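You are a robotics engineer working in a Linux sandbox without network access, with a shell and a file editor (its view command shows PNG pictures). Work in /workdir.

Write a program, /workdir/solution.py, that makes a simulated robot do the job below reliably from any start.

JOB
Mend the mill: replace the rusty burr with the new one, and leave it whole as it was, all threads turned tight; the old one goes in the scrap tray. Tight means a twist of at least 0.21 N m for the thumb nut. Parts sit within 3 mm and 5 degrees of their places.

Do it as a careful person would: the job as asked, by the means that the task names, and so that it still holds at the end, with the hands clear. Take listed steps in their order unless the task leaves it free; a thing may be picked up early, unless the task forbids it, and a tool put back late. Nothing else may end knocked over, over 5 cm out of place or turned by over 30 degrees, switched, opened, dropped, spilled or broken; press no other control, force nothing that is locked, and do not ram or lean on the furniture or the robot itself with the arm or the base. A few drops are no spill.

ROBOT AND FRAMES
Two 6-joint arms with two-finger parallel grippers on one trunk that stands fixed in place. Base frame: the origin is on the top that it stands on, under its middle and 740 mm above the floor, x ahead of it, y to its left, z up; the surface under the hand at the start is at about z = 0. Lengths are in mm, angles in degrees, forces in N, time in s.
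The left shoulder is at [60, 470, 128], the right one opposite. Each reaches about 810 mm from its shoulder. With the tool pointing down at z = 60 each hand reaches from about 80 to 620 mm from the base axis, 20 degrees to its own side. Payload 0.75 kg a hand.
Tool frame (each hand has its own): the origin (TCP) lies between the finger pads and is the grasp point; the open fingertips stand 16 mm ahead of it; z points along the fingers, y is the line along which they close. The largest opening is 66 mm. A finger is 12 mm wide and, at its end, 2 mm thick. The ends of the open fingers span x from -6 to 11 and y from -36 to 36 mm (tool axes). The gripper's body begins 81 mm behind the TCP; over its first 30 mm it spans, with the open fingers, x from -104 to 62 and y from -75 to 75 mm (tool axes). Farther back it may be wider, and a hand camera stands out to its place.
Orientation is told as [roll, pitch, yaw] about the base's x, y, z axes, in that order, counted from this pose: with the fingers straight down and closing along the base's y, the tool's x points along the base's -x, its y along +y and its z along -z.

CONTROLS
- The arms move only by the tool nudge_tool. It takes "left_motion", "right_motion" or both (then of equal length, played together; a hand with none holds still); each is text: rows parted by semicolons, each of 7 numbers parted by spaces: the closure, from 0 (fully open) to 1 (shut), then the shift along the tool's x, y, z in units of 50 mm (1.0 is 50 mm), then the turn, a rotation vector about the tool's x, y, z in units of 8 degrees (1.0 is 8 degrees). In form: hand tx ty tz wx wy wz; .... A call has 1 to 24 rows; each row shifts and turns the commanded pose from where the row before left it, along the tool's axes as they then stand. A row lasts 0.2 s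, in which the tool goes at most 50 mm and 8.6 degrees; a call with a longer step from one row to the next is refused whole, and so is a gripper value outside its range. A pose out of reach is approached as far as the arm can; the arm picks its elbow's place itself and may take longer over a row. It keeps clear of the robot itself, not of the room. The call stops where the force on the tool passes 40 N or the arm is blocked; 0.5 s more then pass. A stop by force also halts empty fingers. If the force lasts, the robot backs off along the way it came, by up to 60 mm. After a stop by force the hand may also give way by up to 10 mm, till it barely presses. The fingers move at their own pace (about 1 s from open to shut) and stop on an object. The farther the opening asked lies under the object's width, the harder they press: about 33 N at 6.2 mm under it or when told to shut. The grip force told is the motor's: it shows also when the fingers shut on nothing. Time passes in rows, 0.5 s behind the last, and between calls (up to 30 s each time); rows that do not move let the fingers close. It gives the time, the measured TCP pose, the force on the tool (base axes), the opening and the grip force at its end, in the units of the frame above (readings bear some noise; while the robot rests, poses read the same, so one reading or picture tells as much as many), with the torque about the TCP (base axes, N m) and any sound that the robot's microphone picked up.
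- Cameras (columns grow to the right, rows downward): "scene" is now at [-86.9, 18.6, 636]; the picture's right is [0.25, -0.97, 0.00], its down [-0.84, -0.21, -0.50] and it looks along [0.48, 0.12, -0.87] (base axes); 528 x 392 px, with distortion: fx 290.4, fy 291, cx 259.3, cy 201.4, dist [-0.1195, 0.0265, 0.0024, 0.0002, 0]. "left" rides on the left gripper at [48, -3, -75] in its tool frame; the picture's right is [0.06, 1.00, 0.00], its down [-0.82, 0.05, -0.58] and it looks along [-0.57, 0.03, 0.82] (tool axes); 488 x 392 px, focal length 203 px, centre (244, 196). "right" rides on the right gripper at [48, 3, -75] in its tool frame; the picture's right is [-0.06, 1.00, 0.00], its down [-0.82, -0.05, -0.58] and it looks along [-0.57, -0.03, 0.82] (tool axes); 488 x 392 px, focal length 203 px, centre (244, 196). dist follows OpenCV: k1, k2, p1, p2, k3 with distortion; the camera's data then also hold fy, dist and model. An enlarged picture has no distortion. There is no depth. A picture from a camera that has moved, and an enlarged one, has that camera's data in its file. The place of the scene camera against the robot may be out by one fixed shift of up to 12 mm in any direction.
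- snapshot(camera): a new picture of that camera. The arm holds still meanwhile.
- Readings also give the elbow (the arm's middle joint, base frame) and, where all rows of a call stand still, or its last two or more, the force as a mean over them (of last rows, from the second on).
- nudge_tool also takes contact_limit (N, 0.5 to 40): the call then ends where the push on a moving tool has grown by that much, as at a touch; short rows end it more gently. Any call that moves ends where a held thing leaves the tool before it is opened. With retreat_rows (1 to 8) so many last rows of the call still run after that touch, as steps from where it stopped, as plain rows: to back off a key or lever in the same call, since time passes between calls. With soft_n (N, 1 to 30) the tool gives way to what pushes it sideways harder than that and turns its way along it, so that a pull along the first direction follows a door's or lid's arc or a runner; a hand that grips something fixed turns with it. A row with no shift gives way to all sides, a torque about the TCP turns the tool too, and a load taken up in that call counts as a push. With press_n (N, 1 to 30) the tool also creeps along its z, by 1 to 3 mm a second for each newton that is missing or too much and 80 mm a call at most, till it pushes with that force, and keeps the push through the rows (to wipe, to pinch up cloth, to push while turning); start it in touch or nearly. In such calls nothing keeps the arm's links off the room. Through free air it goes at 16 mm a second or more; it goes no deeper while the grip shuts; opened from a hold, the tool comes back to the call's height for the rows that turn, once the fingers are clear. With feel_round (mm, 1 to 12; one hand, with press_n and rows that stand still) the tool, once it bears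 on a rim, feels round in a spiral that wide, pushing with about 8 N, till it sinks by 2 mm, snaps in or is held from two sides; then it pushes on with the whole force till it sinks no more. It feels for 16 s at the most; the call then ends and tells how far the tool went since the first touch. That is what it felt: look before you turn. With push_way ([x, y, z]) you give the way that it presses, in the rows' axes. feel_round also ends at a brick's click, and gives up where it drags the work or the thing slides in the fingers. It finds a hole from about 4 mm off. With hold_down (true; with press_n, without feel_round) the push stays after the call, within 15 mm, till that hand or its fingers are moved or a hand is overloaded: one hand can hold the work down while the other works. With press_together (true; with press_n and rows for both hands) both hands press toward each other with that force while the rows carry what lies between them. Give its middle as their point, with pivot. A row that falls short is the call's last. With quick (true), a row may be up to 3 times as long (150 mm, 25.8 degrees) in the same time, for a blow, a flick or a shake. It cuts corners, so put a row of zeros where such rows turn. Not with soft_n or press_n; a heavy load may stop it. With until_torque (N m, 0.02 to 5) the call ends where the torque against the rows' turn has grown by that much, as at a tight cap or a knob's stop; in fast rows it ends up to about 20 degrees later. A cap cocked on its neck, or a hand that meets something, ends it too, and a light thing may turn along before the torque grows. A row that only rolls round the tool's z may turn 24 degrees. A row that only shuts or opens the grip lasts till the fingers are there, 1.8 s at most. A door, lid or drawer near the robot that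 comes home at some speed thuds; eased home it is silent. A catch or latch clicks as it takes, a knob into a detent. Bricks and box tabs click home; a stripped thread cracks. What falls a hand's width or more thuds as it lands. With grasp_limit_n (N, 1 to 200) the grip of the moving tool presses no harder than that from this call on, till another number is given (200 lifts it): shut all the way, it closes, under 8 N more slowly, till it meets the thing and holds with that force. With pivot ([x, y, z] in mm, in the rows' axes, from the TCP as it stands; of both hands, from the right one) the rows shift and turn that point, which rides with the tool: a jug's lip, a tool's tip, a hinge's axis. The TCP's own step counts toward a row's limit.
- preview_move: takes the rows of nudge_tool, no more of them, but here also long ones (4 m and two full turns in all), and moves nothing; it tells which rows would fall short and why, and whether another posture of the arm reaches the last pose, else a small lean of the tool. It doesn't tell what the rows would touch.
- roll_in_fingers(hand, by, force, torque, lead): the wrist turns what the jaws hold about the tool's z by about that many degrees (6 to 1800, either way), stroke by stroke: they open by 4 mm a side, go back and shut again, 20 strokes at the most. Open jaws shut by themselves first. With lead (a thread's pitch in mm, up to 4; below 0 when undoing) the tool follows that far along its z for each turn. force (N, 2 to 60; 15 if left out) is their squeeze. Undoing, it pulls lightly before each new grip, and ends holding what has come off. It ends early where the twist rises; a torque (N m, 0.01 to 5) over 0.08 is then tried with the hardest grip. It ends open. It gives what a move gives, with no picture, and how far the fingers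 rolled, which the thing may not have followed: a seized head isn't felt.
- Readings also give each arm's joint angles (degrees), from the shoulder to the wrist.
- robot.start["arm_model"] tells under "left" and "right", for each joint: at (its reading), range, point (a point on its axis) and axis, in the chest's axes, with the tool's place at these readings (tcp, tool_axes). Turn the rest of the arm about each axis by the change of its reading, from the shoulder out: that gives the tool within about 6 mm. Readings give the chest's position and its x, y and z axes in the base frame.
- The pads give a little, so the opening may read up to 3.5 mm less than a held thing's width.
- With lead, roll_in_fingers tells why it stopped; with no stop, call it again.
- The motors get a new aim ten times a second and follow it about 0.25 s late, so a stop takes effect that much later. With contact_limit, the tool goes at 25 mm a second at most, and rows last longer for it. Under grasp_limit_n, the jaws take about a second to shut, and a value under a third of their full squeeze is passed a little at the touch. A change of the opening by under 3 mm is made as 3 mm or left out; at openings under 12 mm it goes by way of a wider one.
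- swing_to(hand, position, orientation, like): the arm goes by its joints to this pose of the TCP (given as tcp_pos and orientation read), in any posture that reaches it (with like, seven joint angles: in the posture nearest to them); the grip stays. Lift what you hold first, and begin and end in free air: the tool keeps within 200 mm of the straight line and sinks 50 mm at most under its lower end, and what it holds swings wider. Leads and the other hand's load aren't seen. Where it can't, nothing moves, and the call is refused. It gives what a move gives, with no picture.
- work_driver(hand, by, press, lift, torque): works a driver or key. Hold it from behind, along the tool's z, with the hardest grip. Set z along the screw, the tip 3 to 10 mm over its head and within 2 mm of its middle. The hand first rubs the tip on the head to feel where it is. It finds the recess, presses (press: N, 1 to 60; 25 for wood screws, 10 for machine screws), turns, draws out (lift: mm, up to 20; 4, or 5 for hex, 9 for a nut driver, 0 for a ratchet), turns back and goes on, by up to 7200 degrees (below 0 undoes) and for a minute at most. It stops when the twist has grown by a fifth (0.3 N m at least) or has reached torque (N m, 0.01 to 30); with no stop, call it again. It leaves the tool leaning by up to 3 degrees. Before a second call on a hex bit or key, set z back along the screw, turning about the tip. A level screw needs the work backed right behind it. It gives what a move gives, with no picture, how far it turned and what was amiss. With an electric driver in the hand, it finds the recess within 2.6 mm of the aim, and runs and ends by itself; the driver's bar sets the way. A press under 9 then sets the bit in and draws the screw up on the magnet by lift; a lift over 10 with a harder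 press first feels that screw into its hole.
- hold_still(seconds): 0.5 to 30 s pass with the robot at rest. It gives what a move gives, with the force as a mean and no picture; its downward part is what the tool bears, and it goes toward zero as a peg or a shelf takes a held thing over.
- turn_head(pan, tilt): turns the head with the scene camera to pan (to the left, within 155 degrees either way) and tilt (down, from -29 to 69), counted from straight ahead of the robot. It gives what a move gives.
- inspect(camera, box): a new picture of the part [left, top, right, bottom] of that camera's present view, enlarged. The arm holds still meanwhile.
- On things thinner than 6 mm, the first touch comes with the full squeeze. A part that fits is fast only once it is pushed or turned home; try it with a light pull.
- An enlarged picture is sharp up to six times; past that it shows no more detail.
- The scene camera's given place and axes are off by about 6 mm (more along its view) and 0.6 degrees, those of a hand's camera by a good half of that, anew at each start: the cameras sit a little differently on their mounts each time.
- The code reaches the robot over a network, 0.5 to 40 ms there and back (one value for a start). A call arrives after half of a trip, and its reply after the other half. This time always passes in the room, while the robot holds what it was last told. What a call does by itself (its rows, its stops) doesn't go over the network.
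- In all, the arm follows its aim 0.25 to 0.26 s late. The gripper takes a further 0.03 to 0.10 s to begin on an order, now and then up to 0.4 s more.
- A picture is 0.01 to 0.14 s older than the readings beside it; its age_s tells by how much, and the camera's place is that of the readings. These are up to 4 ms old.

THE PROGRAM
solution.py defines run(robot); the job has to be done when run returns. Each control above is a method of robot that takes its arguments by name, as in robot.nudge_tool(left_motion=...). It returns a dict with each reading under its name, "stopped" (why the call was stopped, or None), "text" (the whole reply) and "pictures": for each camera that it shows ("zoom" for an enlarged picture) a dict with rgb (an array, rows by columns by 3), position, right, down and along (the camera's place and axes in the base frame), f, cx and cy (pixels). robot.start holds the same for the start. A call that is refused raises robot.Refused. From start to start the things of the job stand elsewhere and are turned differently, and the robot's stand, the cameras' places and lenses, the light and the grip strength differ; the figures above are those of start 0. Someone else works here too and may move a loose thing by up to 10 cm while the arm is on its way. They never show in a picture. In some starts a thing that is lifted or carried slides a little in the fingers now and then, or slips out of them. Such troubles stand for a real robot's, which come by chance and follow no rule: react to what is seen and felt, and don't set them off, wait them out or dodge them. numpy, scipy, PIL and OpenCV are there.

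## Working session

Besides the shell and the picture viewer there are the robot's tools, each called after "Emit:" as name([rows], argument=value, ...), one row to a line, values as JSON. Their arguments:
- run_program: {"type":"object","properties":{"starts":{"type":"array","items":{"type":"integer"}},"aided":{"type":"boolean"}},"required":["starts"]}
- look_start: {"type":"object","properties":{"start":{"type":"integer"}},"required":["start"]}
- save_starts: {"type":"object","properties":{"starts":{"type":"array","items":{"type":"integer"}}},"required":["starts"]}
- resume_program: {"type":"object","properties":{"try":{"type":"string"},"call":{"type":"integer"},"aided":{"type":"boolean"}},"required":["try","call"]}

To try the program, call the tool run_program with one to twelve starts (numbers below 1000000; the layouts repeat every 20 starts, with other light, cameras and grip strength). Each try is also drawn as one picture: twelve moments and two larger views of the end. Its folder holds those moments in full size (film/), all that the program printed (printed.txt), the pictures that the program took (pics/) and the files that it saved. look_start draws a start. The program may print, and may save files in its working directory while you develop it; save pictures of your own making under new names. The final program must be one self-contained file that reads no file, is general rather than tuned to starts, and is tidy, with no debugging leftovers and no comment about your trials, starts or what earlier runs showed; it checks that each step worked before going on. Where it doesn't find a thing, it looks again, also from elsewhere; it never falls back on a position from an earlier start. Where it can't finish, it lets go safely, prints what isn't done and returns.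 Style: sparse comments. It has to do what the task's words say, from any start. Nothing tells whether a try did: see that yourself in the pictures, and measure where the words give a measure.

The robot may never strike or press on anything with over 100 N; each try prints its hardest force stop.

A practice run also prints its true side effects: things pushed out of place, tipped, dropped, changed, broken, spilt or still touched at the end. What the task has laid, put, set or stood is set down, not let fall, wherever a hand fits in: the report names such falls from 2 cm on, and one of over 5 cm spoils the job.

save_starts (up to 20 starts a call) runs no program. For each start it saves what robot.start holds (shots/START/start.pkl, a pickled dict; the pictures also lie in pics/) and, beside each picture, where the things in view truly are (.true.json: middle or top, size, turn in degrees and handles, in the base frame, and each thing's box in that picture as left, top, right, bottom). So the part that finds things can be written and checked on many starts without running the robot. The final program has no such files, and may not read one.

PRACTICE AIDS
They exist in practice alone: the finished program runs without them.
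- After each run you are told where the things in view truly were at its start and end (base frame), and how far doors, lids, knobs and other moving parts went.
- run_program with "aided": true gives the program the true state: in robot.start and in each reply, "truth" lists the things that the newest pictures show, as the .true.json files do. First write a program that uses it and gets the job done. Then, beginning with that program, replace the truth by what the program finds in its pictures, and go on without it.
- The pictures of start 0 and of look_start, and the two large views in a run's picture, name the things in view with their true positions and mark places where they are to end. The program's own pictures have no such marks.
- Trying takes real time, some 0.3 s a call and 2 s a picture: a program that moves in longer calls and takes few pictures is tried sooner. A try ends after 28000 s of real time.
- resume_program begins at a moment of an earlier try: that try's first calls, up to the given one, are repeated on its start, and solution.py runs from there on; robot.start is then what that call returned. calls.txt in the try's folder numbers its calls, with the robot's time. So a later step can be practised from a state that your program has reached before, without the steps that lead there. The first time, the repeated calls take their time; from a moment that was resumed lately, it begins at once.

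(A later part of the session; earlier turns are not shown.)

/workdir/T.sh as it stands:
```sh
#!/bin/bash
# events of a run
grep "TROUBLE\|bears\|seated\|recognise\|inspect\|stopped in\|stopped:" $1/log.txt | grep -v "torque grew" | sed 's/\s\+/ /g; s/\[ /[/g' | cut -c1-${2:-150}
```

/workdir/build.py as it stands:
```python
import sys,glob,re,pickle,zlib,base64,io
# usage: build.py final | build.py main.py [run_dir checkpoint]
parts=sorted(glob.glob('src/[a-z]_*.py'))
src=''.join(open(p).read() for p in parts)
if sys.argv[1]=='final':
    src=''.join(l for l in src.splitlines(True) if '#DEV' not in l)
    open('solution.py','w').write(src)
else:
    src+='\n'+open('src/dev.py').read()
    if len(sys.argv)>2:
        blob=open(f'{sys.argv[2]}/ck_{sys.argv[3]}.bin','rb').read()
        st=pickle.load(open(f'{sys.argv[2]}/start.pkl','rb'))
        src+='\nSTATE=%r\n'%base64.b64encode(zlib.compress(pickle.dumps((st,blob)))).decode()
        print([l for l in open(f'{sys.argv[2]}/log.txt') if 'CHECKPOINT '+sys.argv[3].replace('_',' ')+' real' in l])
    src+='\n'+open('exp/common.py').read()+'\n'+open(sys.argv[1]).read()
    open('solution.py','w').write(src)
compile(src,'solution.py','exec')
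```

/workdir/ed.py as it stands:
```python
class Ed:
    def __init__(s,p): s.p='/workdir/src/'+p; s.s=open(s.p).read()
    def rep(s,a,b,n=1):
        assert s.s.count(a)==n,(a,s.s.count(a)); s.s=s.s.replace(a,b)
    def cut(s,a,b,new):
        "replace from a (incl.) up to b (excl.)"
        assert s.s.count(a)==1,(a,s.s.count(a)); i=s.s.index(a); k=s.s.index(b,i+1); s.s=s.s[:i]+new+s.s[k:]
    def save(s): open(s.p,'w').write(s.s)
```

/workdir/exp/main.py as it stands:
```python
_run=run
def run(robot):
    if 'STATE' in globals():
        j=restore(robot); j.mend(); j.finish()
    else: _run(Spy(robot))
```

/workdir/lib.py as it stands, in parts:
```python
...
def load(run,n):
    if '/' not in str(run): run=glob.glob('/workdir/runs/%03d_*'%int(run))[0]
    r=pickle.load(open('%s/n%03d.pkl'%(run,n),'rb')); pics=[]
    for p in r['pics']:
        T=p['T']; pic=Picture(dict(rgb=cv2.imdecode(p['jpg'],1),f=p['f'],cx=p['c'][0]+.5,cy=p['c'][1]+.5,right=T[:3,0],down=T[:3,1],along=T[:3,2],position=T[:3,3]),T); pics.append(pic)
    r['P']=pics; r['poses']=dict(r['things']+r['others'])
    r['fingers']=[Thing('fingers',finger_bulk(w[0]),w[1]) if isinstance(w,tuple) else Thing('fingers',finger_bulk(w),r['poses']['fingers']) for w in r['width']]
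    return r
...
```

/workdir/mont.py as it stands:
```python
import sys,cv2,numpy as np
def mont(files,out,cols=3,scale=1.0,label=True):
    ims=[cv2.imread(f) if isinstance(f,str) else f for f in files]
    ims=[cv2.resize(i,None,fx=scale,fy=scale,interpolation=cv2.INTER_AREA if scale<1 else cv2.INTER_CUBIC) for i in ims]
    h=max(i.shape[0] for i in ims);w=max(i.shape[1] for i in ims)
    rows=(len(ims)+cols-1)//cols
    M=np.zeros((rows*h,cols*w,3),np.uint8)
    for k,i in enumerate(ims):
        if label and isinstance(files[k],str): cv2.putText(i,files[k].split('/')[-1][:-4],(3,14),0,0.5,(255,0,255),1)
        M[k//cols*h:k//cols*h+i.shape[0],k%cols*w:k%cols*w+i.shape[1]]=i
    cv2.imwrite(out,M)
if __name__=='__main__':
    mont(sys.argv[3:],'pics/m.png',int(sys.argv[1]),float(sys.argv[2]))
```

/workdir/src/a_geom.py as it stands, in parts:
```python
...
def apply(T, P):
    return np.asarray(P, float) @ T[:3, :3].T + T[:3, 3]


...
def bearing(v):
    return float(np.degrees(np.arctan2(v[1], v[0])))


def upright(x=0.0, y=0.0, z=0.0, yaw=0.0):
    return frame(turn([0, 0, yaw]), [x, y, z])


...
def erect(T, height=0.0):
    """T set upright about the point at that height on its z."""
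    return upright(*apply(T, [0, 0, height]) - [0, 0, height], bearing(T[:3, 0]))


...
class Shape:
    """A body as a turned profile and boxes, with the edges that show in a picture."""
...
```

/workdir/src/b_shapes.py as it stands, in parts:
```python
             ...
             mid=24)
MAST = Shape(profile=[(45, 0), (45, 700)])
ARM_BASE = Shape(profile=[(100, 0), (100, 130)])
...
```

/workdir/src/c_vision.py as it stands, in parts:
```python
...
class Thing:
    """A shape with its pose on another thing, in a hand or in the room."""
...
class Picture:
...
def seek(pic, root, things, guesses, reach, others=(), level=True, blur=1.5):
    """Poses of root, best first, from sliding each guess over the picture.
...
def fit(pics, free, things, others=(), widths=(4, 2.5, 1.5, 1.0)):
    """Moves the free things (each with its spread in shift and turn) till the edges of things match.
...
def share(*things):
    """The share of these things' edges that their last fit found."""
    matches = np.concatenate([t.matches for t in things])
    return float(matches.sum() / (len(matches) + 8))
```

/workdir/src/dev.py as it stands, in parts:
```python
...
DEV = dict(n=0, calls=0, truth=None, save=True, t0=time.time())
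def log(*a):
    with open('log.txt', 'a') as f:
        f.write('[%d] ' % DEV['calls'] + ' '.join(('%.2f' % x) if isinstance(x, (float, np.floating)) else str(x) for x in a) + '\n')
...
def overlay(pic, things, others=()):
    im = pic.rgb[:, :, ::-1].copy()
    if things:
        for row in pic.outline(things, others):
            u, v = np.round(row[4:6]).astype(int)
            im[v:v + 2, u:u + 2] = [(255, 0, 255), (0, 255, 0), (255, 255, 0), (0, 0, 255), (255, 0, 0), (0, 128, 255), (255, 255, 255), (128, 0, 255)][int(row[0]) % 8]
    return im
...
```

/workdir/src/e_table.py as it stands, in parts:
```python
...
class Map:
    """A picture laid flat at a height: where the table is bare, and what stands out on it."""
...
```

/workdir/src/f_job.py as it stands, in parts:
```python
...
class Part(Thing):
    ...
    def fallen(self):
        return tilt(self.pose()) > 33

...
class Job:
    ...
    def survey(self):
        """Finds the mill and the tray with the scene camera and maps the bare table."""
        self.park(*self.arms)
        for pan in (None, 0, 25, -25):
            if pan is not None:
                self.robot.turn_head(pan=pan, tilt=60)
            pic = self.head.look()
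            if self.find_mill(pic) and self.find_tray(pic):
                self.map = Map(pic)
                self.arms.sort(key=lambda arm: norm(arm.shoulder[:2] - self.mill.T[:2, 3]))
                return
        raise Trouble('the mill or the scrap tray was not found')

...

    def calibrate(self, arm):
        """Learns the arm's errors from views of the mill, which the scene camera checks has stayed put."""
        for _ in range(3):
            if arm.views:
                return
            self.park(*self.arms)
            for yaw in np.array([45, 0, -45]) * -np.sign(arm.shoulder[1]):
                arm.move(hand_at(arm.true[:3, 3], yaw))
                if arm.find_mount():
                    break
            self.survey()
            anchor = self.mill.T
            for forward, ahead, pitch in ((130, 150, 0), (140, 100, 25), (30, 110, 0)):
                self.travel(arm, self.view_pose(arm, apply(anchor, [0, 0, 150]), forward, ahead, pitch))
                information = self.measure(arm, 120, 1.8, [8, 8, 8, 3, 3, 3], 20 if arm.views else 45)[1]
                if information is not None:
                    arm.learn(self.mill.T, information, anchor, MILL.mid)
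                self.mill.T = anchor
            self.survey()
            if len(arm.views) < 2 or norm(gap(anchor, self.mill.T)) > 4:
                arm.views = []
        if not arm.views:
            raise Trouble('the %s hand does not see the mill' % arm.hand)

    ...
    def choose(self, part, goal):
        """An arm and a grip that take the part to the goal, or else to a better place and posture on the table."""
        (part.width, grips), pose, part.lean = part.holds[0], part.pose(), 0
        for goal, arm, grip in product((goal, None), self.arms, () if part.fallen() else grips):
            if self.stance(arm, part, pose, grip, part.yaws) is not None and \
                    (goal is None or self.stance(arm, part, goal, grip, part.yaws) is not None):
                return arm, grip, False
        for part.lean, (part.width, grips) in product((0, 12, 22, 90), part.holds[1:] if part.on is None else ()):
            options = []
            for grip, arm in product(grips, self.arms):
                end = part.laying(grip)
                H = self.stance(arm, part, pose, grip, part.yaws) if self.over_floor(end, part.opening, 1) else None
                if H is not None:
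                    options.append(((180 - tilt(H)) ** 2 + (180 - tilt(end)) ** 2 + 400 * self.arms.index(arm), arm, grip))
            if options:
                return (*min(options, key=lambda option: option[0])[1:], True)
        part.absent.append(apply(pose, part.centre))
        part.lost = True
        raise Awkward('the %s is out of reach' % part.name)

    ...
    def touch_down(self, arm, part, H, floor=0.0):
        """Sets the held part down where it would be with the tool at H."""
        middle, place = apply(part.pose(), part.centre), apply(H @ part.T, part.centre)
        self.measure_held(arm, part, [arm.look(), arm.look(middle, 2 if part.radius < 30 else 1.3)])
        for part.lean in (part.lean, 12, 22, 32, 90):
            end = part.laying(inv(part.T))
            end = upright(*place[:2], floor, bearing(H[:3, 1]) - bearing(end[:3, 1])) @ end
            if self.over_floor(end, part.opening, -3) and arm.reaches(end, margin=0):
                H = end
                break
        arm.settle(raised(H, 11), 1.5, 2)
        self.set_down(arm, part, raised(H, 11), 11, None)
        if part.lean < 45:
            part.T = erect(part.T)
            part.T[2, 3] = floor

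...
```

View /workdir/pics/m.png

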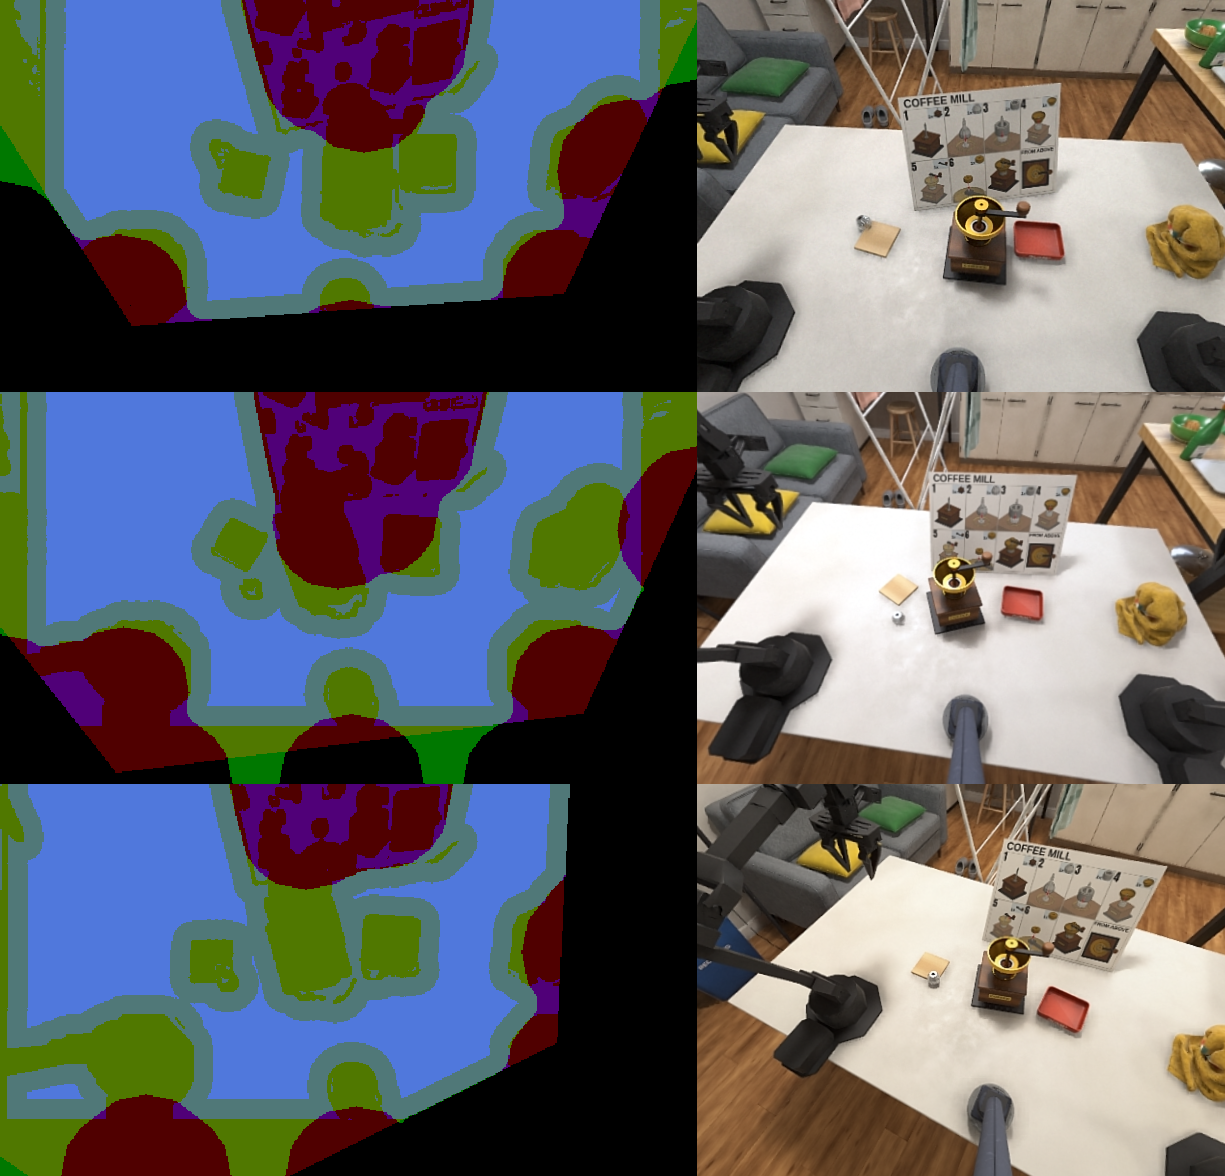

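```bash
cd /workdir && cat > t15.py <<'E'
from lib import *
import json,time
SHEET=[(0,-210,0),(0,210,0),(134,210,265),(134,-210,265)]
LEAFLET=Shape(boxes=[((27*k,-210,0),(195,210,53*k+53)) for k in range(5)],lines=list(zip(SHEET,SHEET[1:]+SHEET[:1])),mid=130)
class L(Shape):
    def hides(s,eye,P): return np.zeros(len(P),bool)
LEAFLET.__class__=L
files=[]
for s in range(20):
    st=pickle.load(open('shots/%d/start.pkl'%s,'rb'))
    d=json.load(open(glob.glob('shots/%d/pics/*scene.true.json'%s)[0])); things=d['things'] if isinstance(d,dict) and 'things' in d else d
    tr=[t for t in things if 'leaflet' in t['name']]
    pic=Picture(st['pictures']['scene']); t0=time.time()
    lf=Thing('leaflet',LEAFLET,np.eye(4))
    g=[upright(x,y,0,a) for x in (400,480,560) for y in range(-240,241,80) for a in range(-24,25,6)]
    f=seek(pic,lf,[lf],g,22); lf.T=f[0][1]
    fit([pic],{lf:[10,10,3,1,3,4]},[lf])
    c=apply(lf.T,[96,0,133])
    print(s,round(f[0][0],2),round(share(lf),2),c.round(),round(bearing(lf.T[:3,0])-90),[(t['centre'],t['yaw'],t['size']) for t in tr],'%.1f'%(time.time()-t0),[t['name'] for t in things if t['name'] not in('new burr','ring burr','bean hopper','mill crank','thumb nut','rusty burr','spare part board','mill scrap','coffee mill','coffee mill leaflet')])
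    cv2.imwrite('pics/l%02d.jpg'%s,overlay(pic,[lf])); files.append('pics/l%02d.jpg'%s)
E
python3 t15.py
```

```text
0 0.79 0.79 [558. 134. 136.] -94 [([548.0, 131.0, 133.0], -95.0, [420.0, 193.0, 265.0])] 0.3 ['small yellow t-shirt']
1 0.7 0.64 [532. 199. 126.] -92 [([514.0, 192.0, 133.0], -94.0, [420.0, 193.0, 265.0])] 0.3 ['small yellow t-shirt']
2 0.75 0.74 [591.  -5. 130.] -102 [([577.0, 3.0, 133.0], -102.0, [420.0, 193.0, 265.0])] 0.3 ['scrap tray']
3 0.77 0.67 [600.  20. 136.] -80 [([595.0, 24.0, 133.0], -83.0, [420.0, 193.0, 265.0])] 0.3 ['small yellow t-shirt', 'scrap tray']
4 0.78 0.7 [ 557. -150.  139.] -97 [([556.0, -159.0, 133.0], -96.0, [420.0, 193.0, 265.0])] 0.4 ['scrap tray']
5 0.67 0.62 [529. -90. 135.] -101 [([525.0, -85.0, 133.0], -101.0, [420.0, 193.0, 265.0])] 0.3 ['scrap tray']
6 0.79 0.79 [544.   2. 135.] -86 [([532.0, 14.0, 133.0], -86.0, [420.0, 193.0, 265.0])] 0.3 ['scrap tray']
7 0.72 0.57 [557. -29. 134.] -90 [([537.0, -29.0, 133.0], -96.0, [420.0, 193.0, 265.0])] 0.4 ['scrap tray']
8 0.77 0.73 [535. 163. 136.] -88 [([526.0, 169.0, 133.0], -88.0, [420.0, 193.0, 265.0])] 0.3 ['small yellow t-shirt', 'scrap tray']
9 0.69 0.61 [598. -30. 133.] -85 [([550.0, -40.0, 133.0], -85.0, [420.0, 193.0, 265.0])] 0.4 ['scrap tray']
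10 0.78 0.73 [563.  46. 140.] -79 [([550.0, 47.0, 133.0], -78.0, [420.0, 193.0, 265.0])] 0.4 ['scrap tray']
11 0.82 0.73 [548.  81. 136.] -101 [] 0.6 ['scrap tray']
12 0.63 0.6 [544. -20. 132.] -73 [([542.0, -29.0, 133.0], -76.0, [420.0, 193.0, 265.0])] 0.4 ['scrap tray']
13 0.68 0.6 [555. 157. 136.] -84 [([543.0, 171.0, 133.0], -88.0, [420.0, 193.0, 265.0])] 0.4 ['small yellow t-shirt', 'scrap tray']
14 0.82 0.66 [533. -12. 136.] -67 [([516.0, -20.0, 133.0], -70.0, [420.0, 193.0, 265.0])] 0.4 ['scrap tray']
15 0.77 0.66 [555.  69. 133.] -81 [([526.0, 78.0, 133.0], -80.0, [420.0, 193.0, 265.0])] 0.7 ['small yellow t-shirt']
16 0.62 0.46 [572. -38. 134.] -81 [([536.0, -27.0, 133.0], -74.0, [420.0, 193.0, 265.0])] 0.7 ['scrap tray']
17 0.64 0.67 [547. -10. 124.] -101 [([536.0, -17.0, 133.0], -99.0, [420.0, 193.0, 265.0])] 0.5 ['scrap tray']
18 0.69 0.55 [597.  29. 133.] -89 [([595.0, 26.0, 133.0], -92.0, [420.0, 193.0, 265.0])] 0.9 ['scrap tray']
19 0.72 0.65 [559. -72. 135.] -96 [([535.0, -73.0, 133.0], -96.0, [420.0, 193.0, 265.0])] 0.4 ['scrap tray']
```

```bash
cd /workdir && cat > /tmp/e2.py <<'E'
from ed import Ed
e=Ed('b_shapes.py')
e.rep('''MAST = Shape''','''PAGE = [(0, -210, 0), (0, 210, 0), (134, 210, 265), (134, -210, 265)]
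LEAFLET_OUTLINE = Shape(lines=list(zip(PAGE, PAGE[1:] + PAGE[:1])), mid=130)
LEAFLET = Shape(boxes=[((27 * k - 20, -220, 0), (195, 220, 53 * k + 53)) for k in range(5)])
MAST = Shape''')
e.save()
e=Ed('f_job.py')
e.rep('''                self.map = Map(pic)
''','''                self.find_leaflet(pic)
                self.map = Map(pic)
''')
e.rep('''    def calibrate(self, arm):''','''    def find_leaflet(self, pic):
        page = Thing('page', LEAFLET_OUTLINE, np.eye(4))
        guesses = [upright(x, y, 0, a) for x, y, a in product((400, 480, 560), range(-320, 321, 80), range(-30, 31, 6))]
        page.T = seek(pic, page, [page], guesses, 22)[0][1]
        fit([pic], {page: [10, 10, 3, 1, 3, 4]}, [page])
        log('leaflet', share(page), apply(page.T, [96, 0, 133]), bearing(page.T[:3, 0]))  #DEV
        if share(page) > 0.42:
            self.fixed[3:] = [Thing('leaflet', LEAFLET, erect(page.T, 130))]

    def calibrate(self, arm):''')
e.rep('''        for part.lean, (part.width, grips) in product((0, 12, 22, 90), part.holds[1:] if part.on is None else ()):''','''        leans = (14, 24, 90) if part.fallen() else (0,)
        for part.lean, (part.width, grips) in product(leans, part.holds[1:] if part.on is None else ()):''')
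e.rep("for part.lean in (part.lean, 12, 22, 32, 90):","for part.lean in (part.lean, 14, 24, 34, 90):")
e.save()
E
PYTHONPATH=. python3 /tmp/e2.py; python3 build.py exp/main.py
```

```text
(no output)
```

Emit:
run_program(starts=[7,12,9,1,4,6], aided=true)

```text
start 7: the program ran to its end; ended at 915 s after 641 calls; force stops 0; side effects: none; picture: runs/031_start7/film.png
truly, at the start (base frame, mm): coffee mill middle [304.0, -29.0, 99.0], turned -83.0 degrees; new burr middle [264.0, 202.0, 20.0], turned -50.0 degrees; ring burr middle [304.0, -29.0, 110.0], turned -83.0 degrees; bean hopper middle [304.0, -29.0, 145.0], turned -83.0 degrees; mill crank middle [309.0, -71.0, 196.0], turned -83.0 degrees; thumb nut middle [304.0, -29.0, 196.0], turned -83.0 degrees; rusty burr middle [304.0, -29.0, 111.0], turned -83.0 degrees; mill scrap top [315.0, -190.0, 4.0], turned -90.0 degrees; scrap tray middle [315.0, -190.0, 12.0], turned -90.0 degrees; coffee mill leaflet middle [537.0, -29.0, 133.0], turned -96.0 degrees; spare part board middle [325.0, 210.0, 5.0], turned -104.0 degrees
truly, at the end (base frame, mm): coffee mill middle [305.0, -30.0, 99.0], turned -84.0 degrees; new burr middle [305.0, -30.0, 111.0], turned 77.0 degrees; ring burr middle [304.0, -31.0, 110.0], turned -82.0 degrees; bean hopper middle [304.0, -32.0, 145.0], turned -89.0 degrees; mill crank middle [309.0, -72.0, 196.0], turned -85.0 degrees; thumb nut middle [305.0, -30.0, 196.0], turned -146.0 degrees; rusty burr middle [315.0, -189.0, 18.0], turned -145.0 degrees; mill scrap top [316.0, -189.0, 4.0], turned -90.0 degrees; small yellow t-shirt middle [348.0, -561.0, 32.0], its own corners (two of the hem, then the upper outer ends) [[269.0, -565.0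, 1.0], [341.0, -557.0, 1.0], [397.0, -659.0, 1.0], [293.0, -484.0, 1.0]], the middle of its top edge [432.0, -583.0, 5.0], 21% lying open; spare part board middle [325.0, 210.0, 5.0], turned -104.0 degrees; scrap tray middle [316.0, -189.0, 12.0], turned -90.0 degrees
stopped in row 6 (right hand): the held thing left the tool; the commanded pose is now the measured one
the hopper has shifted in the fingers
The mill is mended.

start 12: the program ran to its end; ended at 3123 s after 2021 calls; force stops 0; side effects: none; picture: runs/031_start12/film.png
truly, at the start (base frame, mm): coffee mill middle [276.0, -26.0, 99.0], turned -92.0 degrees; new burr middle [341.0, 279.0, 20.0], turned 133.0 degrees; ring burr middle [276.0, -26.0, 110.0], turned -92.0 degrees; bean hopper middle [276.0, -26.0, 145.0], turned -92.0 degrees; mill crank middle [275.0, -69.0, 196.0], turned -92.0 degrees; thumb nut middle [276.0, -26.0, 196.0], turned -92.0 degrees; rusty burr middle [276.0, -26.0, 111.0], turned -92.0 degrees; mill scrap top [323.0, -183.0, 4.0], turned -91.0 degrees; scrap tray middle [323.0, -183.0, 12.0], turned -91.0 degrees; spare part board middle [302.0, 232.0, 5.0], turned -103.0 degrees; coffee mill leaflet middle [542.0, -29.0, 133.0], turned -76.0 degrees
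truly, at the end (base frame, mm): coffee mill middle [277.0, -40.0, 99.0], turned -97.0 degrees; new burr middle [277.0, -40.0, 111.0], turned -16.0 degrees; ring burr middle [278.0, -39.0, 110.0], turned -126.0 degrees; bean hopper middle [279.0, -38.0, 145.0], turned -96.0 degrees; mill crank middle [272.0, -83.0, 193.0], turned -97.0 degrees; thumb nut middle [268.0, -57.0, 143.0], turned 153.0 degrees; rusty burr middle [319.0, -184.0, 18.0], turned -130.0 degrees; mill scrap top [323.0, -183.0, 4.0], turned -91.0 degrees; small yellow t-shirt middle [348.0, -559.0, 29.0], its own corners (two of the hem, then the upper outer ends) [[269.0, -565.0, 1.0], [341.0, -557.0, 1.0], [398.0, -659.0, 1.0], [293.0, -484.0, 1.0]], the middle of its top edge [432.0, -584.0, 5.0], 21% lying open; spare part board middle [302.0, 232.0, 5.0], turned -103.0 degrees; scrap tray middle [323.0, -183.0, 12.0], turned -91.0 degrees
the hopper has shifted in the fingers
a pose is out of reach
the crank does not come off
the crank does not come off
the thumb nut is not on the shaft
the thumb nut is out of reach
the thumb nut is not where it was
the thumb nut is not where it was
the thumb nut is not where it was
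the thumb nut needs another grip
the thumb nut is not where it was
the thumb nut is not where it was
the thumb nut is out of reach
the thumb nut is out of reach
the thumb nut is not where it was
Not done: the thumb nut is not in its place; the thumb nut is not tight

start 9: the program ran to its end; ended at 827 s after 588 calls; force stops 0; side effects: none; picture: runs/031_start9/film.png
truly, at the start (base frame, mm): coffee mill middle [303.0, 64.0, 99.0], turned -69.0 degrees; new burr middle [244.0, 222.0, 14.0], turned -33.0 degrees; ring burr middle [303.0, 64.0, 110.0], turned -69.0 degrees; bean hopper middle [303.0, 64.0, 145.0], turned -69.0 degrees; mill crank middle [318.0, 24.0, 196.0], turned -69.0 degrees; thumb nut middle [303.0, 64.0, 196.0], turned -69.0 degrees; rusty burr middle [303.0, 64.0, 111.0], turned -69.0 degrees; mill scrap top [340.0, -139.0, 4.0], turned -94.0 degrees; scrap tray middle [340.0, -139.0, 12.0], turned -94.0 degrees; spare part board middle [349.0, 251.0, 5.0], turned -120.0 degrees; coffee mill leaflet middle [550.0, -40.0, 133.0], turned -85.0 degrees
truly, at the end (base frame, mm): coffee mill middle [303.0, 64.0, 99.0], turned -69.0 degrees; new burr middle [303.0, 64.0, 111.0], turned -63.0 degrees; ring burr middle [303.0, 64.0, 110.0], turned -91.0 degrees; bean hopper middle [302.0, 65.0, 145.0], turned -80.0 degrees; mill crank middle [318.0, 24.0, 196.0], turned -70.0 degrees; thumb nut middle [303.0, 64.0, 196.0], turned 53.0 degrees; rusty burr middle [339.0, -137.0, 18.0], turned -63.0 degrees; mill scrap top [340.0, -139.0, 4.0], turned -94.0 degrees; small yellow t-shirt middle [348.0, -511.0, 32.0], its own corners (two of the hem, then the upper outer ends) [[269.0, -515.0, 1.0], [341.0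, -507.0, 1.0], [397.0, -609.0, 1.0], [293.0, -434.0, 1.0]], the middle of its top edge [432.0, -534.0, 5.0], 21% lying open; spare part board middle [349.0, 251.0, 5.0], turned -120.0 degrees; scrap tray middle [340.0, -139.0, 12.0], turned -94.0 degrees
stopped in row 7 (left hand): the held thing left the tool; the commanded pose is now the measured one
The mill is mended.

start 1: the program ran to its end; ended at 1086 s after 820 calls; force stops 0; side effects: none; picture: runs/031_start1/film.png
truly, at the start (base frame, mm): coffee mill middle [260.0, 131.0, 99.0], turned -114.0 degrees; new burr middle [224.0, 358.0, 20.0], turned -106.0 degrees; ring burr middle [260.0, 131.0, 110.0], turned -114.0 degrees; bean hopper middle [260.0, 131.0, 145.0], turned -114.0 degrees; mill crank middle [243.0, 92.0, 196.0], turned -114.0 degrees; thumb nut middle [260.0, 131.0, 196.0], turned -114.0 degrees; rusty burr middle [260.0, 131.0, 111.0], turned -114.0 degrees; mill scrap top [307.0, -73.0, 4.0], turned -74.0 degrees; small yellow t-shirt middle [298.0, -461.0, 32.0], its own corners (two of the hem, then the upper outer ends) [[219.0, -465.0, 1.0], [291.0, -457.0, 1.0], [347.0, -559.0, 1.0], [243.0, -384.0, 1.0]], the middle of its top edge [382.0, -484.0, 5.0], 21% lying open; spare part board middle [255.0, 306.0, 5.0], turned -87.0 degrees; coffee mill leaflet middle [514.0, 192.0, 133.0], turned -94.0 degrees
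truly, at the end (base frame, mm): coffee mill middle [260.0, 131.0, 99.0], turned -114.0 degrees; new burr middle [214.0, 412.0, 16.0], turned 123.0 degrees; ring burr middle [140.0, -43.0, 17.0], turned -160.0 degrees; bean hopper middle [270.0, 641.0, 26.0], turned -25.0 degrees; mill crank middle [366.0, 498.0, 18.0], turned 0.0 degrees; thumb nut middle [50.0, 167.0, 8.0], turned 134.0 degrees; rusty burr middle [305.0, -74.0, 18.0], turned -96.0 degrees; mill scrap top [307.0, -73.0, 4.0], turned -74.0 degrees; small yellow t-shirt middle [298.0, -461.0, 32.0], its own corners (two of the hem, then the upper outer ends) [[219.0, -465.0, 1.0], [291.0, -457.0, 1.0], [347.0, -559.0, 1.0], [243.0, -384.0, 1.0]], the middle of its top edge [382.0, -484.0, 5.0], 21% lying open; spare part board middle [254.0, 305.0, 5.0], turned -86.0 degrees; coffee mill leaflet middle [514.0, 192.0, 133.0], turned -94.0 degrees
stopped in row 5 (left hand): the held thing left the tool; the commanded pose is now the measured one
the new burr is not where it was
the new burr is not where it was
the new burr is out of reach
the new burr is not where it was
the new burr is not where it was
the new burr is out of reach
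the new burr is out of reach
the new burr is out of reach
the new burr is not where it was
the new burr is not where it was
Not done: the new burr is not in its place; the ring burr is not in its place; the hopper is not in its place; the crank is not in its place; the thumb nut is not in its place; the thumb nut is not tight

start 4: the program ran to its end; ended at 3534 s after 2243 calls; force stops 0; side effects: none; picture: runs/031_start4/film.png
truly, at the start (base frame, mm): coffee mill middle [208.0, -21.0, 99.0], turned -67.0 degrees; new burr middle [292.0, 152.0, 23.0], turned 14.0 degrees; ring burr middle [208.0, -21.0, 110.0], turned -67.0 degrees; bean hopper middle [208.0, -21.0, 145.0], turned -67.0 degrees; mill crank middle [224.0, -60.0, 196.0], turned -67.0 degrees; thumb nut middle [208.0, -21.0, 196.0], turned -67.0 degrees; rusty burr middle [208.0, -21.0, 111.0], turned -67.0 degrees; mill scrap top [340.0, -211.0, 4.0], turned -71.0 degrees; scrap tray middle [340.0, -211.0, 12.0], turned -71.0 degrees; coffee mill leaflet middle [556.0, -159.0, 133.0], turned -96.0 degrees; spare part board middle [295.0, 170.0, 5.0], turned -90.0 degrees
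truly, at the end (base frame, mm): coffee mill middle [215.0, -39.0, 99.0], turned -89.0 degrees; new burr middle [215.0, -39.0, 111.0], turned -31.0 degrees; ring burr middle [216.0, -38.0, 110.0], turned -88.0 degrees; bean hopper middle [215.0, -37.0, 145.0], turned -85.0 degrees; mill crank middle [216.0, -81.0, 196.0], turned -89.0 degrees; thumb nut middle [215.0, -39.0, 196.0], turned 103.0 degrees; rusty burr middle [339.0, -209.0, 18.0], turned -109.0 degrees; mill scrap top [340.0, -211.0, 4.0], turned -71.0 degrees; small yellow t-shirt middle [348.0, -611.0, 32.0], its own corners (two of the hem, then the upper outer ends) [[269.0, -615.0, 1.0], [341.0, -607.0, 1.0], [397.0, -709.0, 1.0], [293.0, -534.0, 1.0]], the middle of its top edge [432.0, -634.0, 5.0], 21% lying open; scrap tray middle [340.0, -211.0, 12.0], turned -71.0 degrees; spare part board middle [295.0, 170.0, 5.0], turned -90.0 degrees
the crank does not go on
the crank is not where it was
the thumb nut does not come off
the thumb nut does not come off
the thumb nut does not come off
The mill is mended.

start 6: the program ran to its end; ended at 1010 s after 709 calls; force stops 0; side effects: none; picture: runs/031_start6/film.png
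truly, at the start (base frame, mm): coffee mill middle [238.0, -47.0, 99.0], turned -139.0 degrees; new burr middle [305.0, 114.0, 20.0], turned 65.0 degrees; ring burr middle [238.0, -47.0, 110.0], turned -139.0 degrees; bean hopper middle [238.0, -47.0, 145.0], turned -139.0 degrees; mill crank middle [206.0, -75.0, 196.0], turned -139.0 degrees; thumb nut middle [238.0, -47.0, 196.0], turned -139.0 degrees; rusty burr middle [238.0, -47.0, 111.0], turned -139.0 degrees; mill scrap top [312.0, -239.0, 4.0], turned -91.0 degrees; scrap tray middle [312.0, -239.0, 12.0], turned -91.0 degrees; coffee mill leaflet middle [532.0, 14.0, 133.0], turned -86.0 degrees; spare part board middle [296.0, 168.0, 5.0], turned -85.0 degrees
truly, at the end (base frame, mm): coffee mill middle [238.0, -47.0, 99.0], turned -139.0 degrees; new burr middle [238.0, -47.0, 111.0], turned 85.0 degrees; ring burr middle [238.0, -47.0, 110.0], turned -129.0 degrees; bean hopper middle [238.0, -48.0, 145.0], turned -142.0 degrees; mill crank middle [206.0, -74.0, 196.0], turned -140.0 degrees; thumb nut middle [238.0, -47.0, 196.0], turned 124.0 degrees; rusty burr middle [311.0, -240.0, 18.0], turned 159.0 degrees; mill scrap top [312.0, -240.0, 4.0], turned -91.0 degrees; small yellow t-shirt middle [348.0, -611.0, 32.0], its own corners (two of the hem, then the upper outer ends) [[269.0, -615.0, 1.0], [341.0, -607.0, 1.0], [397.0, -709.0, 1.0], [294.0, -534.0, 1.0]], the middle of its top edge [432.0, -633.0, 5.0], 21% lying open; scrap tray middle [312.0, -240.0, 12.0], turned -91.0 degrees; spare part board middle [296.0, 169.0, 5.0], turned -85.0 degrees
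The mill is mended.
```

```bash
cd /workdir; for s in 12 4; do echo "== $s"; ./T.sh runs/031_start$s 130 | grep -v "recognise" | cut -c1-130| head -75; done
```

```text
== 12
[276] bears new burr 2.06 0 [-0.58 -0.06] [0.43 0.04 195.09 -0.02 0.1 39.93]
[280] bears new burr 2.38 1 [-0.4 -0.57] [-0.38 -1.84 188.4 -0.35 0.21 39.52]
[285] bears new burr 2.21 2 [-1.06 -0.01] [0.22 -0.22 176.63 -0.22 0.05 39.77]
[305] bears new burr 4.18 3 [-1.06 -0.01] [1.19 1.04 97.03 0.2 -0.11 39.64]
[305] seated new burr [1.19 1.04 97.03 0.2 -0.11 39.64]
[310] NOTE 34 inspect new burr 0.78 0.78 [1.59 1.02 96.62 1.13 -0.33 0. ] True
[350] bears ring burr 3.28 0 [-0.95 0.18] [1.13 1.35 92.62 0.62 -0.2 -38.36]
[350] seated ring burr [1.13 1.35 92.62 0.62 -0.2 -38.36]
[355] NOTE 39 inspect ring burr 0.78 0.79 [-1.79 0.82 92.24 0.04 0.19 -0. ] True
[383] bears hopper 5.61 0 [0.47 1.91] [0.95 1.68 134.99 0.41 -0.18 -1.19]
[390] bears hopper 2.49 0 [0.47 0.13] [-0.08 -0.42 117.52 0.13 -0.14 -1.16]
[390] seated hopper [-0.08 -0.42 117.52 0.13 -0.14 -1.16]
[395] NOTE 44 inspect hopper 0.71 0.72 [-1.48 2.44 116.95 0.33 0.78 0. ] False
[422] bears hopper 7.01 0 [1.02 1.25] [-0.51 -0.92 177.27 0.29 -0.22 0.17]
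[425] bears hopper 5.95 1 [1.02 1.25] [-0.26 -1.03 169.75 0.11 -0.15 -0.16]
[429] bears hopper 6.64 2 [0.82 1.67] [-2.19 -1.34 155.33 0.35 0.14 0.12]
[433] bears hopper 3.95 3 [1.44 1.95] [1.6 2.11 138.16 0.45 -0.37 -0.01]
[441] bears hopper 2.20 0 [0. 0.] [-0.94 -0.67 114.79 0.52 -0.06 -0.56]
[441] seated hopper [-0.94 -0.67 114.79 0.52 -0.06 -0.56]
[446] NOTE 50 inspect hopper 0.71 0.73 [-2.55 2.13 116.88 0.37 1.15 0. ] False
[485] bears hopper 4.17 0 [0.8 1.12] [0.72 1.46 122.67 0.6 -0.46 0.13]
[485] seated hopper [0.72 1.46 122.67 0.6 -0.46 0.13]
[490] NOTE 56 inspect hopper 0.72 0.76 [-5.54 3.56 114.65 0.45 1.62 0. ] False
[528] bears hopper 2.22 0 [0. 0.] [-0.6 -1.63 113.07 -0.34 0.17 -0.18]
[528] seated hopper [-0.6 -1.63 113.07 -0.34 0.17 -0.18]
[533] NOTE 62 inspect hopper 0.70 0.75 [-4.85 3.58 114.66 0.7 1.65 -0. ] False
[571] bears hopper 2.31 0 [1.05 0.6 ] [0.39 -0.1 123.78 -0.06 -0.22 0.5 ]
[575] bears hopper 2.32 1 [1.05 0.6 ] [1.1 -0.15 116.91 0.21 -0.35 0.39]
[575] seated hopper [1.1 -0.15 116.91 0.21 -0.35 0.39]
[580] NOTE 68 inspect hopper 0.72 0.74 [-4.96 4.73 115.08 0.63 1.58 0. ] False
[622] bears hopper 3.12 0 [-0.32 0.63] [0.91 -0.39 116.77 0.3 -0.09 0.07]
[622] seated hopper [0.91 -0.39 116.77 0.3 -0.09 0.07]
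[627] NOTE 74 inspect hopper 0.72 0.78 [-6.73 2.59 114.8 0.61 1.58 0.01] False
[667] bears hopper 2.62 0 [0.82 1.35] [0.38 1.58 123.9 0.62 -0.22 0.56]
[676] bears hopper 2.12 0 [-0.13 1.07] [0.64 1.2 122.81 0.41 -0.1 -0.21]
[676] seated hopper [0.64 1.2 122.81 0.41 -0.1 -0.21]
[681] NOTE 81 inspect hopper 0.71 0.76 [-5.7 5.17 115. 0.62 1.44 0.01] False
[714] bears hopper 2.78 0 [0.84 0.96] [2.11 2.23 135.68 0.49 -0.47 -0.55]
[725] bears hopper 4.14 0 [0.65 0.92] [2.29 -0.03 116.28 0.63 -0.37 -0.24]
[725] seated hopper [2.29 -0.03 116.28 0.63 -0.37 -0.24]
[730] NOTE 87 inspect hopper 0.72 0.76 [-5.18 4.43 115.33 0.49 1.49 0. ] False
[751] TROUBLE Stuck the hopper has shifted in the fingers hopper
[799] bears hopper 2.05 0 [-0.37 -0.67] [0.14 0.55 118.65 0.22 0.04 -1.13]
[799] seated hopper [0.14 0.55 118.65 0.22 0.04 -1.13]
[804] NOTE 94 inspect hopper 0.71 0.73 [-5.14 4.31 115.1 0.66 1.58 0. ] False
[847] bears hopper 2.39 0 [0.15 -0.33] [0.31 -0.02 121.57 -0.03 -0.13 -0.36]
[847] seated hopper [0.31 -0.02 121.57 -0.03 -0.13 -0.36]
[852] NOTE 100 inspect hopper 0.71 0.74 [-4.28 4.1 114.93 0.96 1.52 0. ] False
[893] bears hopper 2.42 0 [0.16 0.63] [0.9 0.48 117.62 0.33 -0.1 0.11]
[893] seated hopper [0.9 0.48 117.62 0.33 -0.1 0.11]
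[898] NOTE 106 inspect hopper 0.72 0.76 [-5.71 3.42 114.86 0.42 1.55 0. ] False
[935] bears hopper 2.42 0 [-0.38 0.61] [0.27 0.63 128.24 0.13 -0.03 0.14]
[941] bears hopper 2.22 1 [-0.38 0.61] [0.05 1.3 114.89 0.3 0.1 0.27]
[941] seated hopper [0.05 1.3 114.89 0.3 0.1 0.27]
[946] NOTE 112 inspect hopper 0.72 0.78 [-5.79 3.55 114.56 0.64 1.51 -0. ] False
[988] seated hopper [2.15 -0.62 112.34 0.15 0. -0.52]
[993] NOTE 118 inspect hopper 0.72 0.75 [-5.05 4.33 114.48 0.88 1.54 -0. ] False
[1035] bears hopper 3.13 0 [-0.02 -0.99] [0.24 -0.21 116.25 0.19 -0.14 0.07]
[1035] seated hopper [0.24 -0.21 116.25 0.19 -0.14 0.07]
[1040] NOTE 124 inspect hopper 0.73 0.78 [-6.17 2.7 114. 1.13 1.41 0. ] False
[1082] bears hopper 2.66 0 [-0.58 0.42] [-0.63 0.44 117.99 0.24 0.28 -0.05]
[1082] seated hopper [-0.63 0.44 117.99 0.24 0.28 -0.05]
[1087] NOTE 130 inspect hopper 0.71 0.74 [-5.26 3.86 114.78 0.52 1.83 0. ] False
[1126] bears hopper 2.20 0 [-0.93 -1.33] [0.61 0.47 131.19 -0.14 0.05 0.55]
[1129] bears hopper 2.69 1 [-0.93 -1.33] [-0.39 0.63 127.17 -0. 0.09 0.5 ]
[1134] bears hopper 2.06 2 [-0.93 -1.33] [0.35 -0.23 116.88 0.24 -0.05 0.83]
[1134] seated hopper [0.35 -0.23 116.88 0.24 -0.05 0.83]
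[1139] NOTE 136 inspect hopper 0.71 0.76 [-6.08 2.34 115. 0.53 1.52 0. ] True
[1162] bears crank 2.24 0 [-0.14 0.23] [0.13 0.17 198.23 0.52 -0.23 0.26]
[1169] bears crank 3.77 1 [-2.5 -2.5] [2.93 -1.97 190.74 0.43 -0.25 -0.47]
[1172] bears crank 3.60 2 [-2.5 -2.5] [3.06 0.13 188.28 0.74 -0.43 -0.23]
[1175] bears crank 4.37 3 [-2.5 -2.5] [3.22 3.08 186.77 1.16 -0.81 -0.01]
[1186] bears crank 4.26 0 [-1.84 -1.86] [3.27 3.48 186.72 1.93 -1.15 -0.1 ]
[1197] bears crank 3.83 0 [-1.88 -2.5 ] [3.43 3.64 186.49 1.88 -1.11 -0.39]
[1206] bears crank 2.09 0 [-1.99 -2.18] [3.25 1.97 187.89 1.45 -1.01 -0.33]
== 4
[285] bears new burr 2.19 0 [-0.01 0.55] [-0.09 0.23 176.87 -0.04 0.17 69.36]
[304] bears new burr 2.64 1 [-0.01 0.55] [-0.23 -0.97 97.16 -0.32 0.34 69.56]
[304] seated new burr [-0.23 -0.97 97.16 -0.32 0.34 69.56]
[309] NOTE 33 inspect new burr 0.62 0.62 [1.3 0.56 96.68 0.4 -0.83 0. ] True
[352] bears ring burr 3.52 0 [-0.66 1.31] [-0.84 0.97 92.95 0.78 0.27 1.05]
[352] seated ring burr [-0.84 0.97 92.95 0.78 0.27 1.05]
[357] NOTE 38 inspect ring burr 0.77 0.77 [0.05 -1.32 93.87 -0.16 -0.37 -0. ] True
[392] bears hopper 2.80 0 [0.72 0.77] [-0.66 -0.03 124.39 0.15 -0.05 -1.54]
[397] bears hopper 2.78 1 [0.72 0.77] [1.58 0.79 117.33 0.55 -0.38 -1.61]
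[397] seated hopper [1.58 0.79 117.33 0.55 -0.38 -1.61]
[402] NOTE 43 inspect hopper 0.68 0.73 [-3.77 5.07 116.32 1.06 1.07 0. ] False
[433] bears hopper 3.53 0 [-0.15 0.11] [0.02 0.5 171.38 0.25 -0.03 0.36]
[443] bears hopper 2.39 0 [0.3 0.49] [0.18 0.92 128.18 0.29 -0.02 0.23]
[447] bears hopper 2.07 1 [0.3 0.49] [0.67 0.43 123.07 0.36 -0.23 0.18]
[447] seated hopper [0.67 0.43 123.07 0.36 -0.23 0.18]
[452] NOTE 49 inspect hopper 0.70 0.74 [-2.44 5.87 115.71 1.08 0.98 0. ] False
[491] bears hopper 2.49 0 [1.04 1.21] [1.33 2.4 122.58 0.69 -0.43 0.22]
[491] seated hopper [1.33 2.4 122.58 0.69 -0.43 0.22]
[496] NOTE 55 inspect hopper 0.68 0.73 [-3.75 5.46 115.74 1.08 1.02 0. ] False
[532] bears hopper 12.34 0 [0.22 0.06] [-0. 0.84 139.94 1.22 -0.4 -0.85]
[534] bears hopper 10.86 1 [0.22 0.06] [0.32 -0.46 137.44 0.8 -0.55 -0.85]
[541] bears hopper 2.37 0 [-0.65 1.97] [-0.09 -0.04 123.98 0.28 0.19 -1.24]
[545] bears hopper 2.79 1 [-0.27 2.11] [-0.49 0.58 119.57 0.55 -0.04 -1.08]
[545] seated hopper [-0.49 0.58 119.57 0.55 -0.04 -1.08]
[550] NOTE 61 inspect hopper 0.69 0.76 [-3.87 4.28 116.15 0.99 1.11 0. ] False
[584] bears hopper 6.31 0 [0.8 0.92] [0.79 1.97 134.23 0.36 -0.2 -0.13]
[592] bears hopper 2.23 0 [1.24 1.77] [-0.32 -0.52 124.81 0.52 -0.15 0.03]
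[602] bears hopper 3.40 0 [-0.62 0.22] [-0.61 0.99 117.64 0.56 0.1 -0.39]
[602] seated hopper [-0.61 0.99 117.64 0.56 0.1 -0.39]
[607] NOTE 68 inspect hopper 0.67 0.73 [-4.6 4.68 115.56 0.99 1.01 0. ] False
[650] bears hopper 2.24 0 [0.36 0.96] [0.25 0.5 123.05 0.12 0.15 -0.9 ]
[650] seated hopper [0.25 0.5 123.05 0.12 0.15 -0.9 ]
[655] NOTE 74 inspect hopper 0.68 0.74 [-3.21 5.05 116.36 1.07 1.02 0. ] False
[687] bears hopper 3.58 0 [0.57 1.93] [-0.25 0.76 154.03 0.66 0.02 0.03]
[696] bears hopper 3.71 0 [0.7 0.87] [0.67 1.32 118.96 0.5 -0.16 0.17]
[696] seated hopper [0.67 1.32 118.96 0.5 -0.16 0.17]
[701] NOTE 80 inspect hopper 0.70 0.73 [-3.68 5.44 115.73 1.12 0.98 0. ] False
[739] bears hopper 3.18 0 [0.41 1.54] [0.32 0.34 135.73 0.45 -0.02 -0.1 ]
[746] bears hopper 2.11 0 [0.16 2.16] [1.62 3.08 125.55 0.96 -0.38 -0.38]
[751] bears hopper 3.04 1 [0.16 2.16] [1.89 3.13 117.45 1.18 -0.2 -0.75]
[751] seated hopper [1.89 3.13 117.45 1.18 -0.2 -0.75]
[756] NOTE 86 inspect hopper 0.67 0.74 [-4.54 6.55 115.73 1.07 1.05 0. ] False
[801] bears hopper 3.22 0 [0.39 0.63] [1.73 0.91 116.31 0.58 -0.26 -0.18]
[801] seated hopper [1.73 0.91 116.31 0.58 -0.26 -0.18]
[806] NOTE 92 inspect hopper 0.70 0.73 [-3.38 5.36 116.05 0.87 1.14 0.01] False
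[840] bears hopper 3.78 0 [0.46 0.48] [0.23 0.88 145.39 0.27 -0.12 0.31]
[851] bears hopper 2.42 0 [-0.6 0.03] [-0.7 0.67 123.17 0.18 0.15 0.01]
[851] seated hopper [-0.7 0.67 123.17 0.18 0.15 0.01]
[856] NOTE 98 inspect hopper 0.68 0.74 [-3.51 4.71 115.96 0.99 1.1 0. ] True
[879] bears crank 2.61 0 [-0.42 0.89] [0.97 -0.97 198.31 0.05 -0.07 0.1 ]
[883] bears crank 3.64 1 [-0.42 0.89] [1.65 3.09 194.78 1.42 -0.27 -0.07]
[887] bears crank 2.83 2 [-1.52 -1.16] [1.63 3.11 189.37 1.07 -0.19 -0.1 ]
[890] bears crank 2.72 3 [-1.52 -1.16] [2.66 2.52 186.97 1.46 -0.36 -0.04]
[899] bears crank 2.38 0 [-1.34 -2.5 ] [1.96 3.24 192.9 1.29 -0.25 0.21]
[903] bears crank 2.17 1 [-1.34 -2.5 ] [2.06 3.55 188.1 1.29 -0.24 0.18]
[906] bears crank 3.27 2 [-1.34 -2.5 ] [2.58 3.55 186.9 1.28 -0.24 -0.23]
[912] bears crank 2.20 3 [-1.34 -2.5 ] [6.01 2.03 180.08 1.08 -0.32 -0.77]
[912] seated crank [6.01 2.03 180.08 1.08 -0.32 -0.77]
[918] NOTE 104 inspect crank 0.72 0.76 [-5.76 5.07 177.1 -3.36 3.67 0.28] False
[948] bears crank 2.70 0 [-0.3 0.95] [0.5 0.71 198.4 0.55 -0.31 -0.13]
[960] bears crank 2.90 0 [1.09 0.72] [0.66 0.57 197.82 0.78 -0.62 -0.06]
[969] bears crank 3.91 1 [-2.5 -2.5] [2.04 3.49 186.64 1.81 -0.47 0.11]
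[981] bears crank 2.92 0 [-2.5 -2.5] [2.23 3.12 186.86 1.61 -0.3 -0.62]
[990] bears crank 2.07 0 [-1.35 -1.66] [2.07 3.22 190.38 1.6 -0.76 -0.55]
[994] bears crank 3.18 1 [-1.35 -1.66] [2.12 3.55 186.91 1.67 -0.63 -0.38]
[1003] bears crank 2.38 0 [-1.39 -1.71] [2.21 2.64 188.55 1.75 -0.75 -0.46]
[1006] bears crank 3.07 1 [-1.39 -1.71] [1.74 3.63 186.97 2.1 -0.83 -0.39]
[1017] bears crank 3.19 0 [-1.25 -2.08] [1.99 3.76 186.46 2.04 -0.68 -0.28]
[1022] TROUBLE Stuck the crank does not go on crank
[1045] TROUBLE Awkward the crank is not where it was crank
[1076] bears crank 2.19 0 [-1.05 -0.39] [0.14 0.68 198.17 0.7 -0.03 -0.05]
[1081] bears crank 3.07 1 [-1.05 -0.39] [1.8 2.77 196.78 1.34 -0.44 -0.57]
[1085] bears crank 2.34 2 [-2.5 -2.48] [2.51 2.64 190. 1.17 -0.19 -0.31]
[1089] bears crank 3.81 3 [-2.5 -2.48] [2.05 3.44 186.88 1.24 -0.37 -0.14]
[1099] bears crank 2.43 0 [-1.35 -2.15] [2.12 3.4 188.21 1.49 -0.66 -0.06]
```

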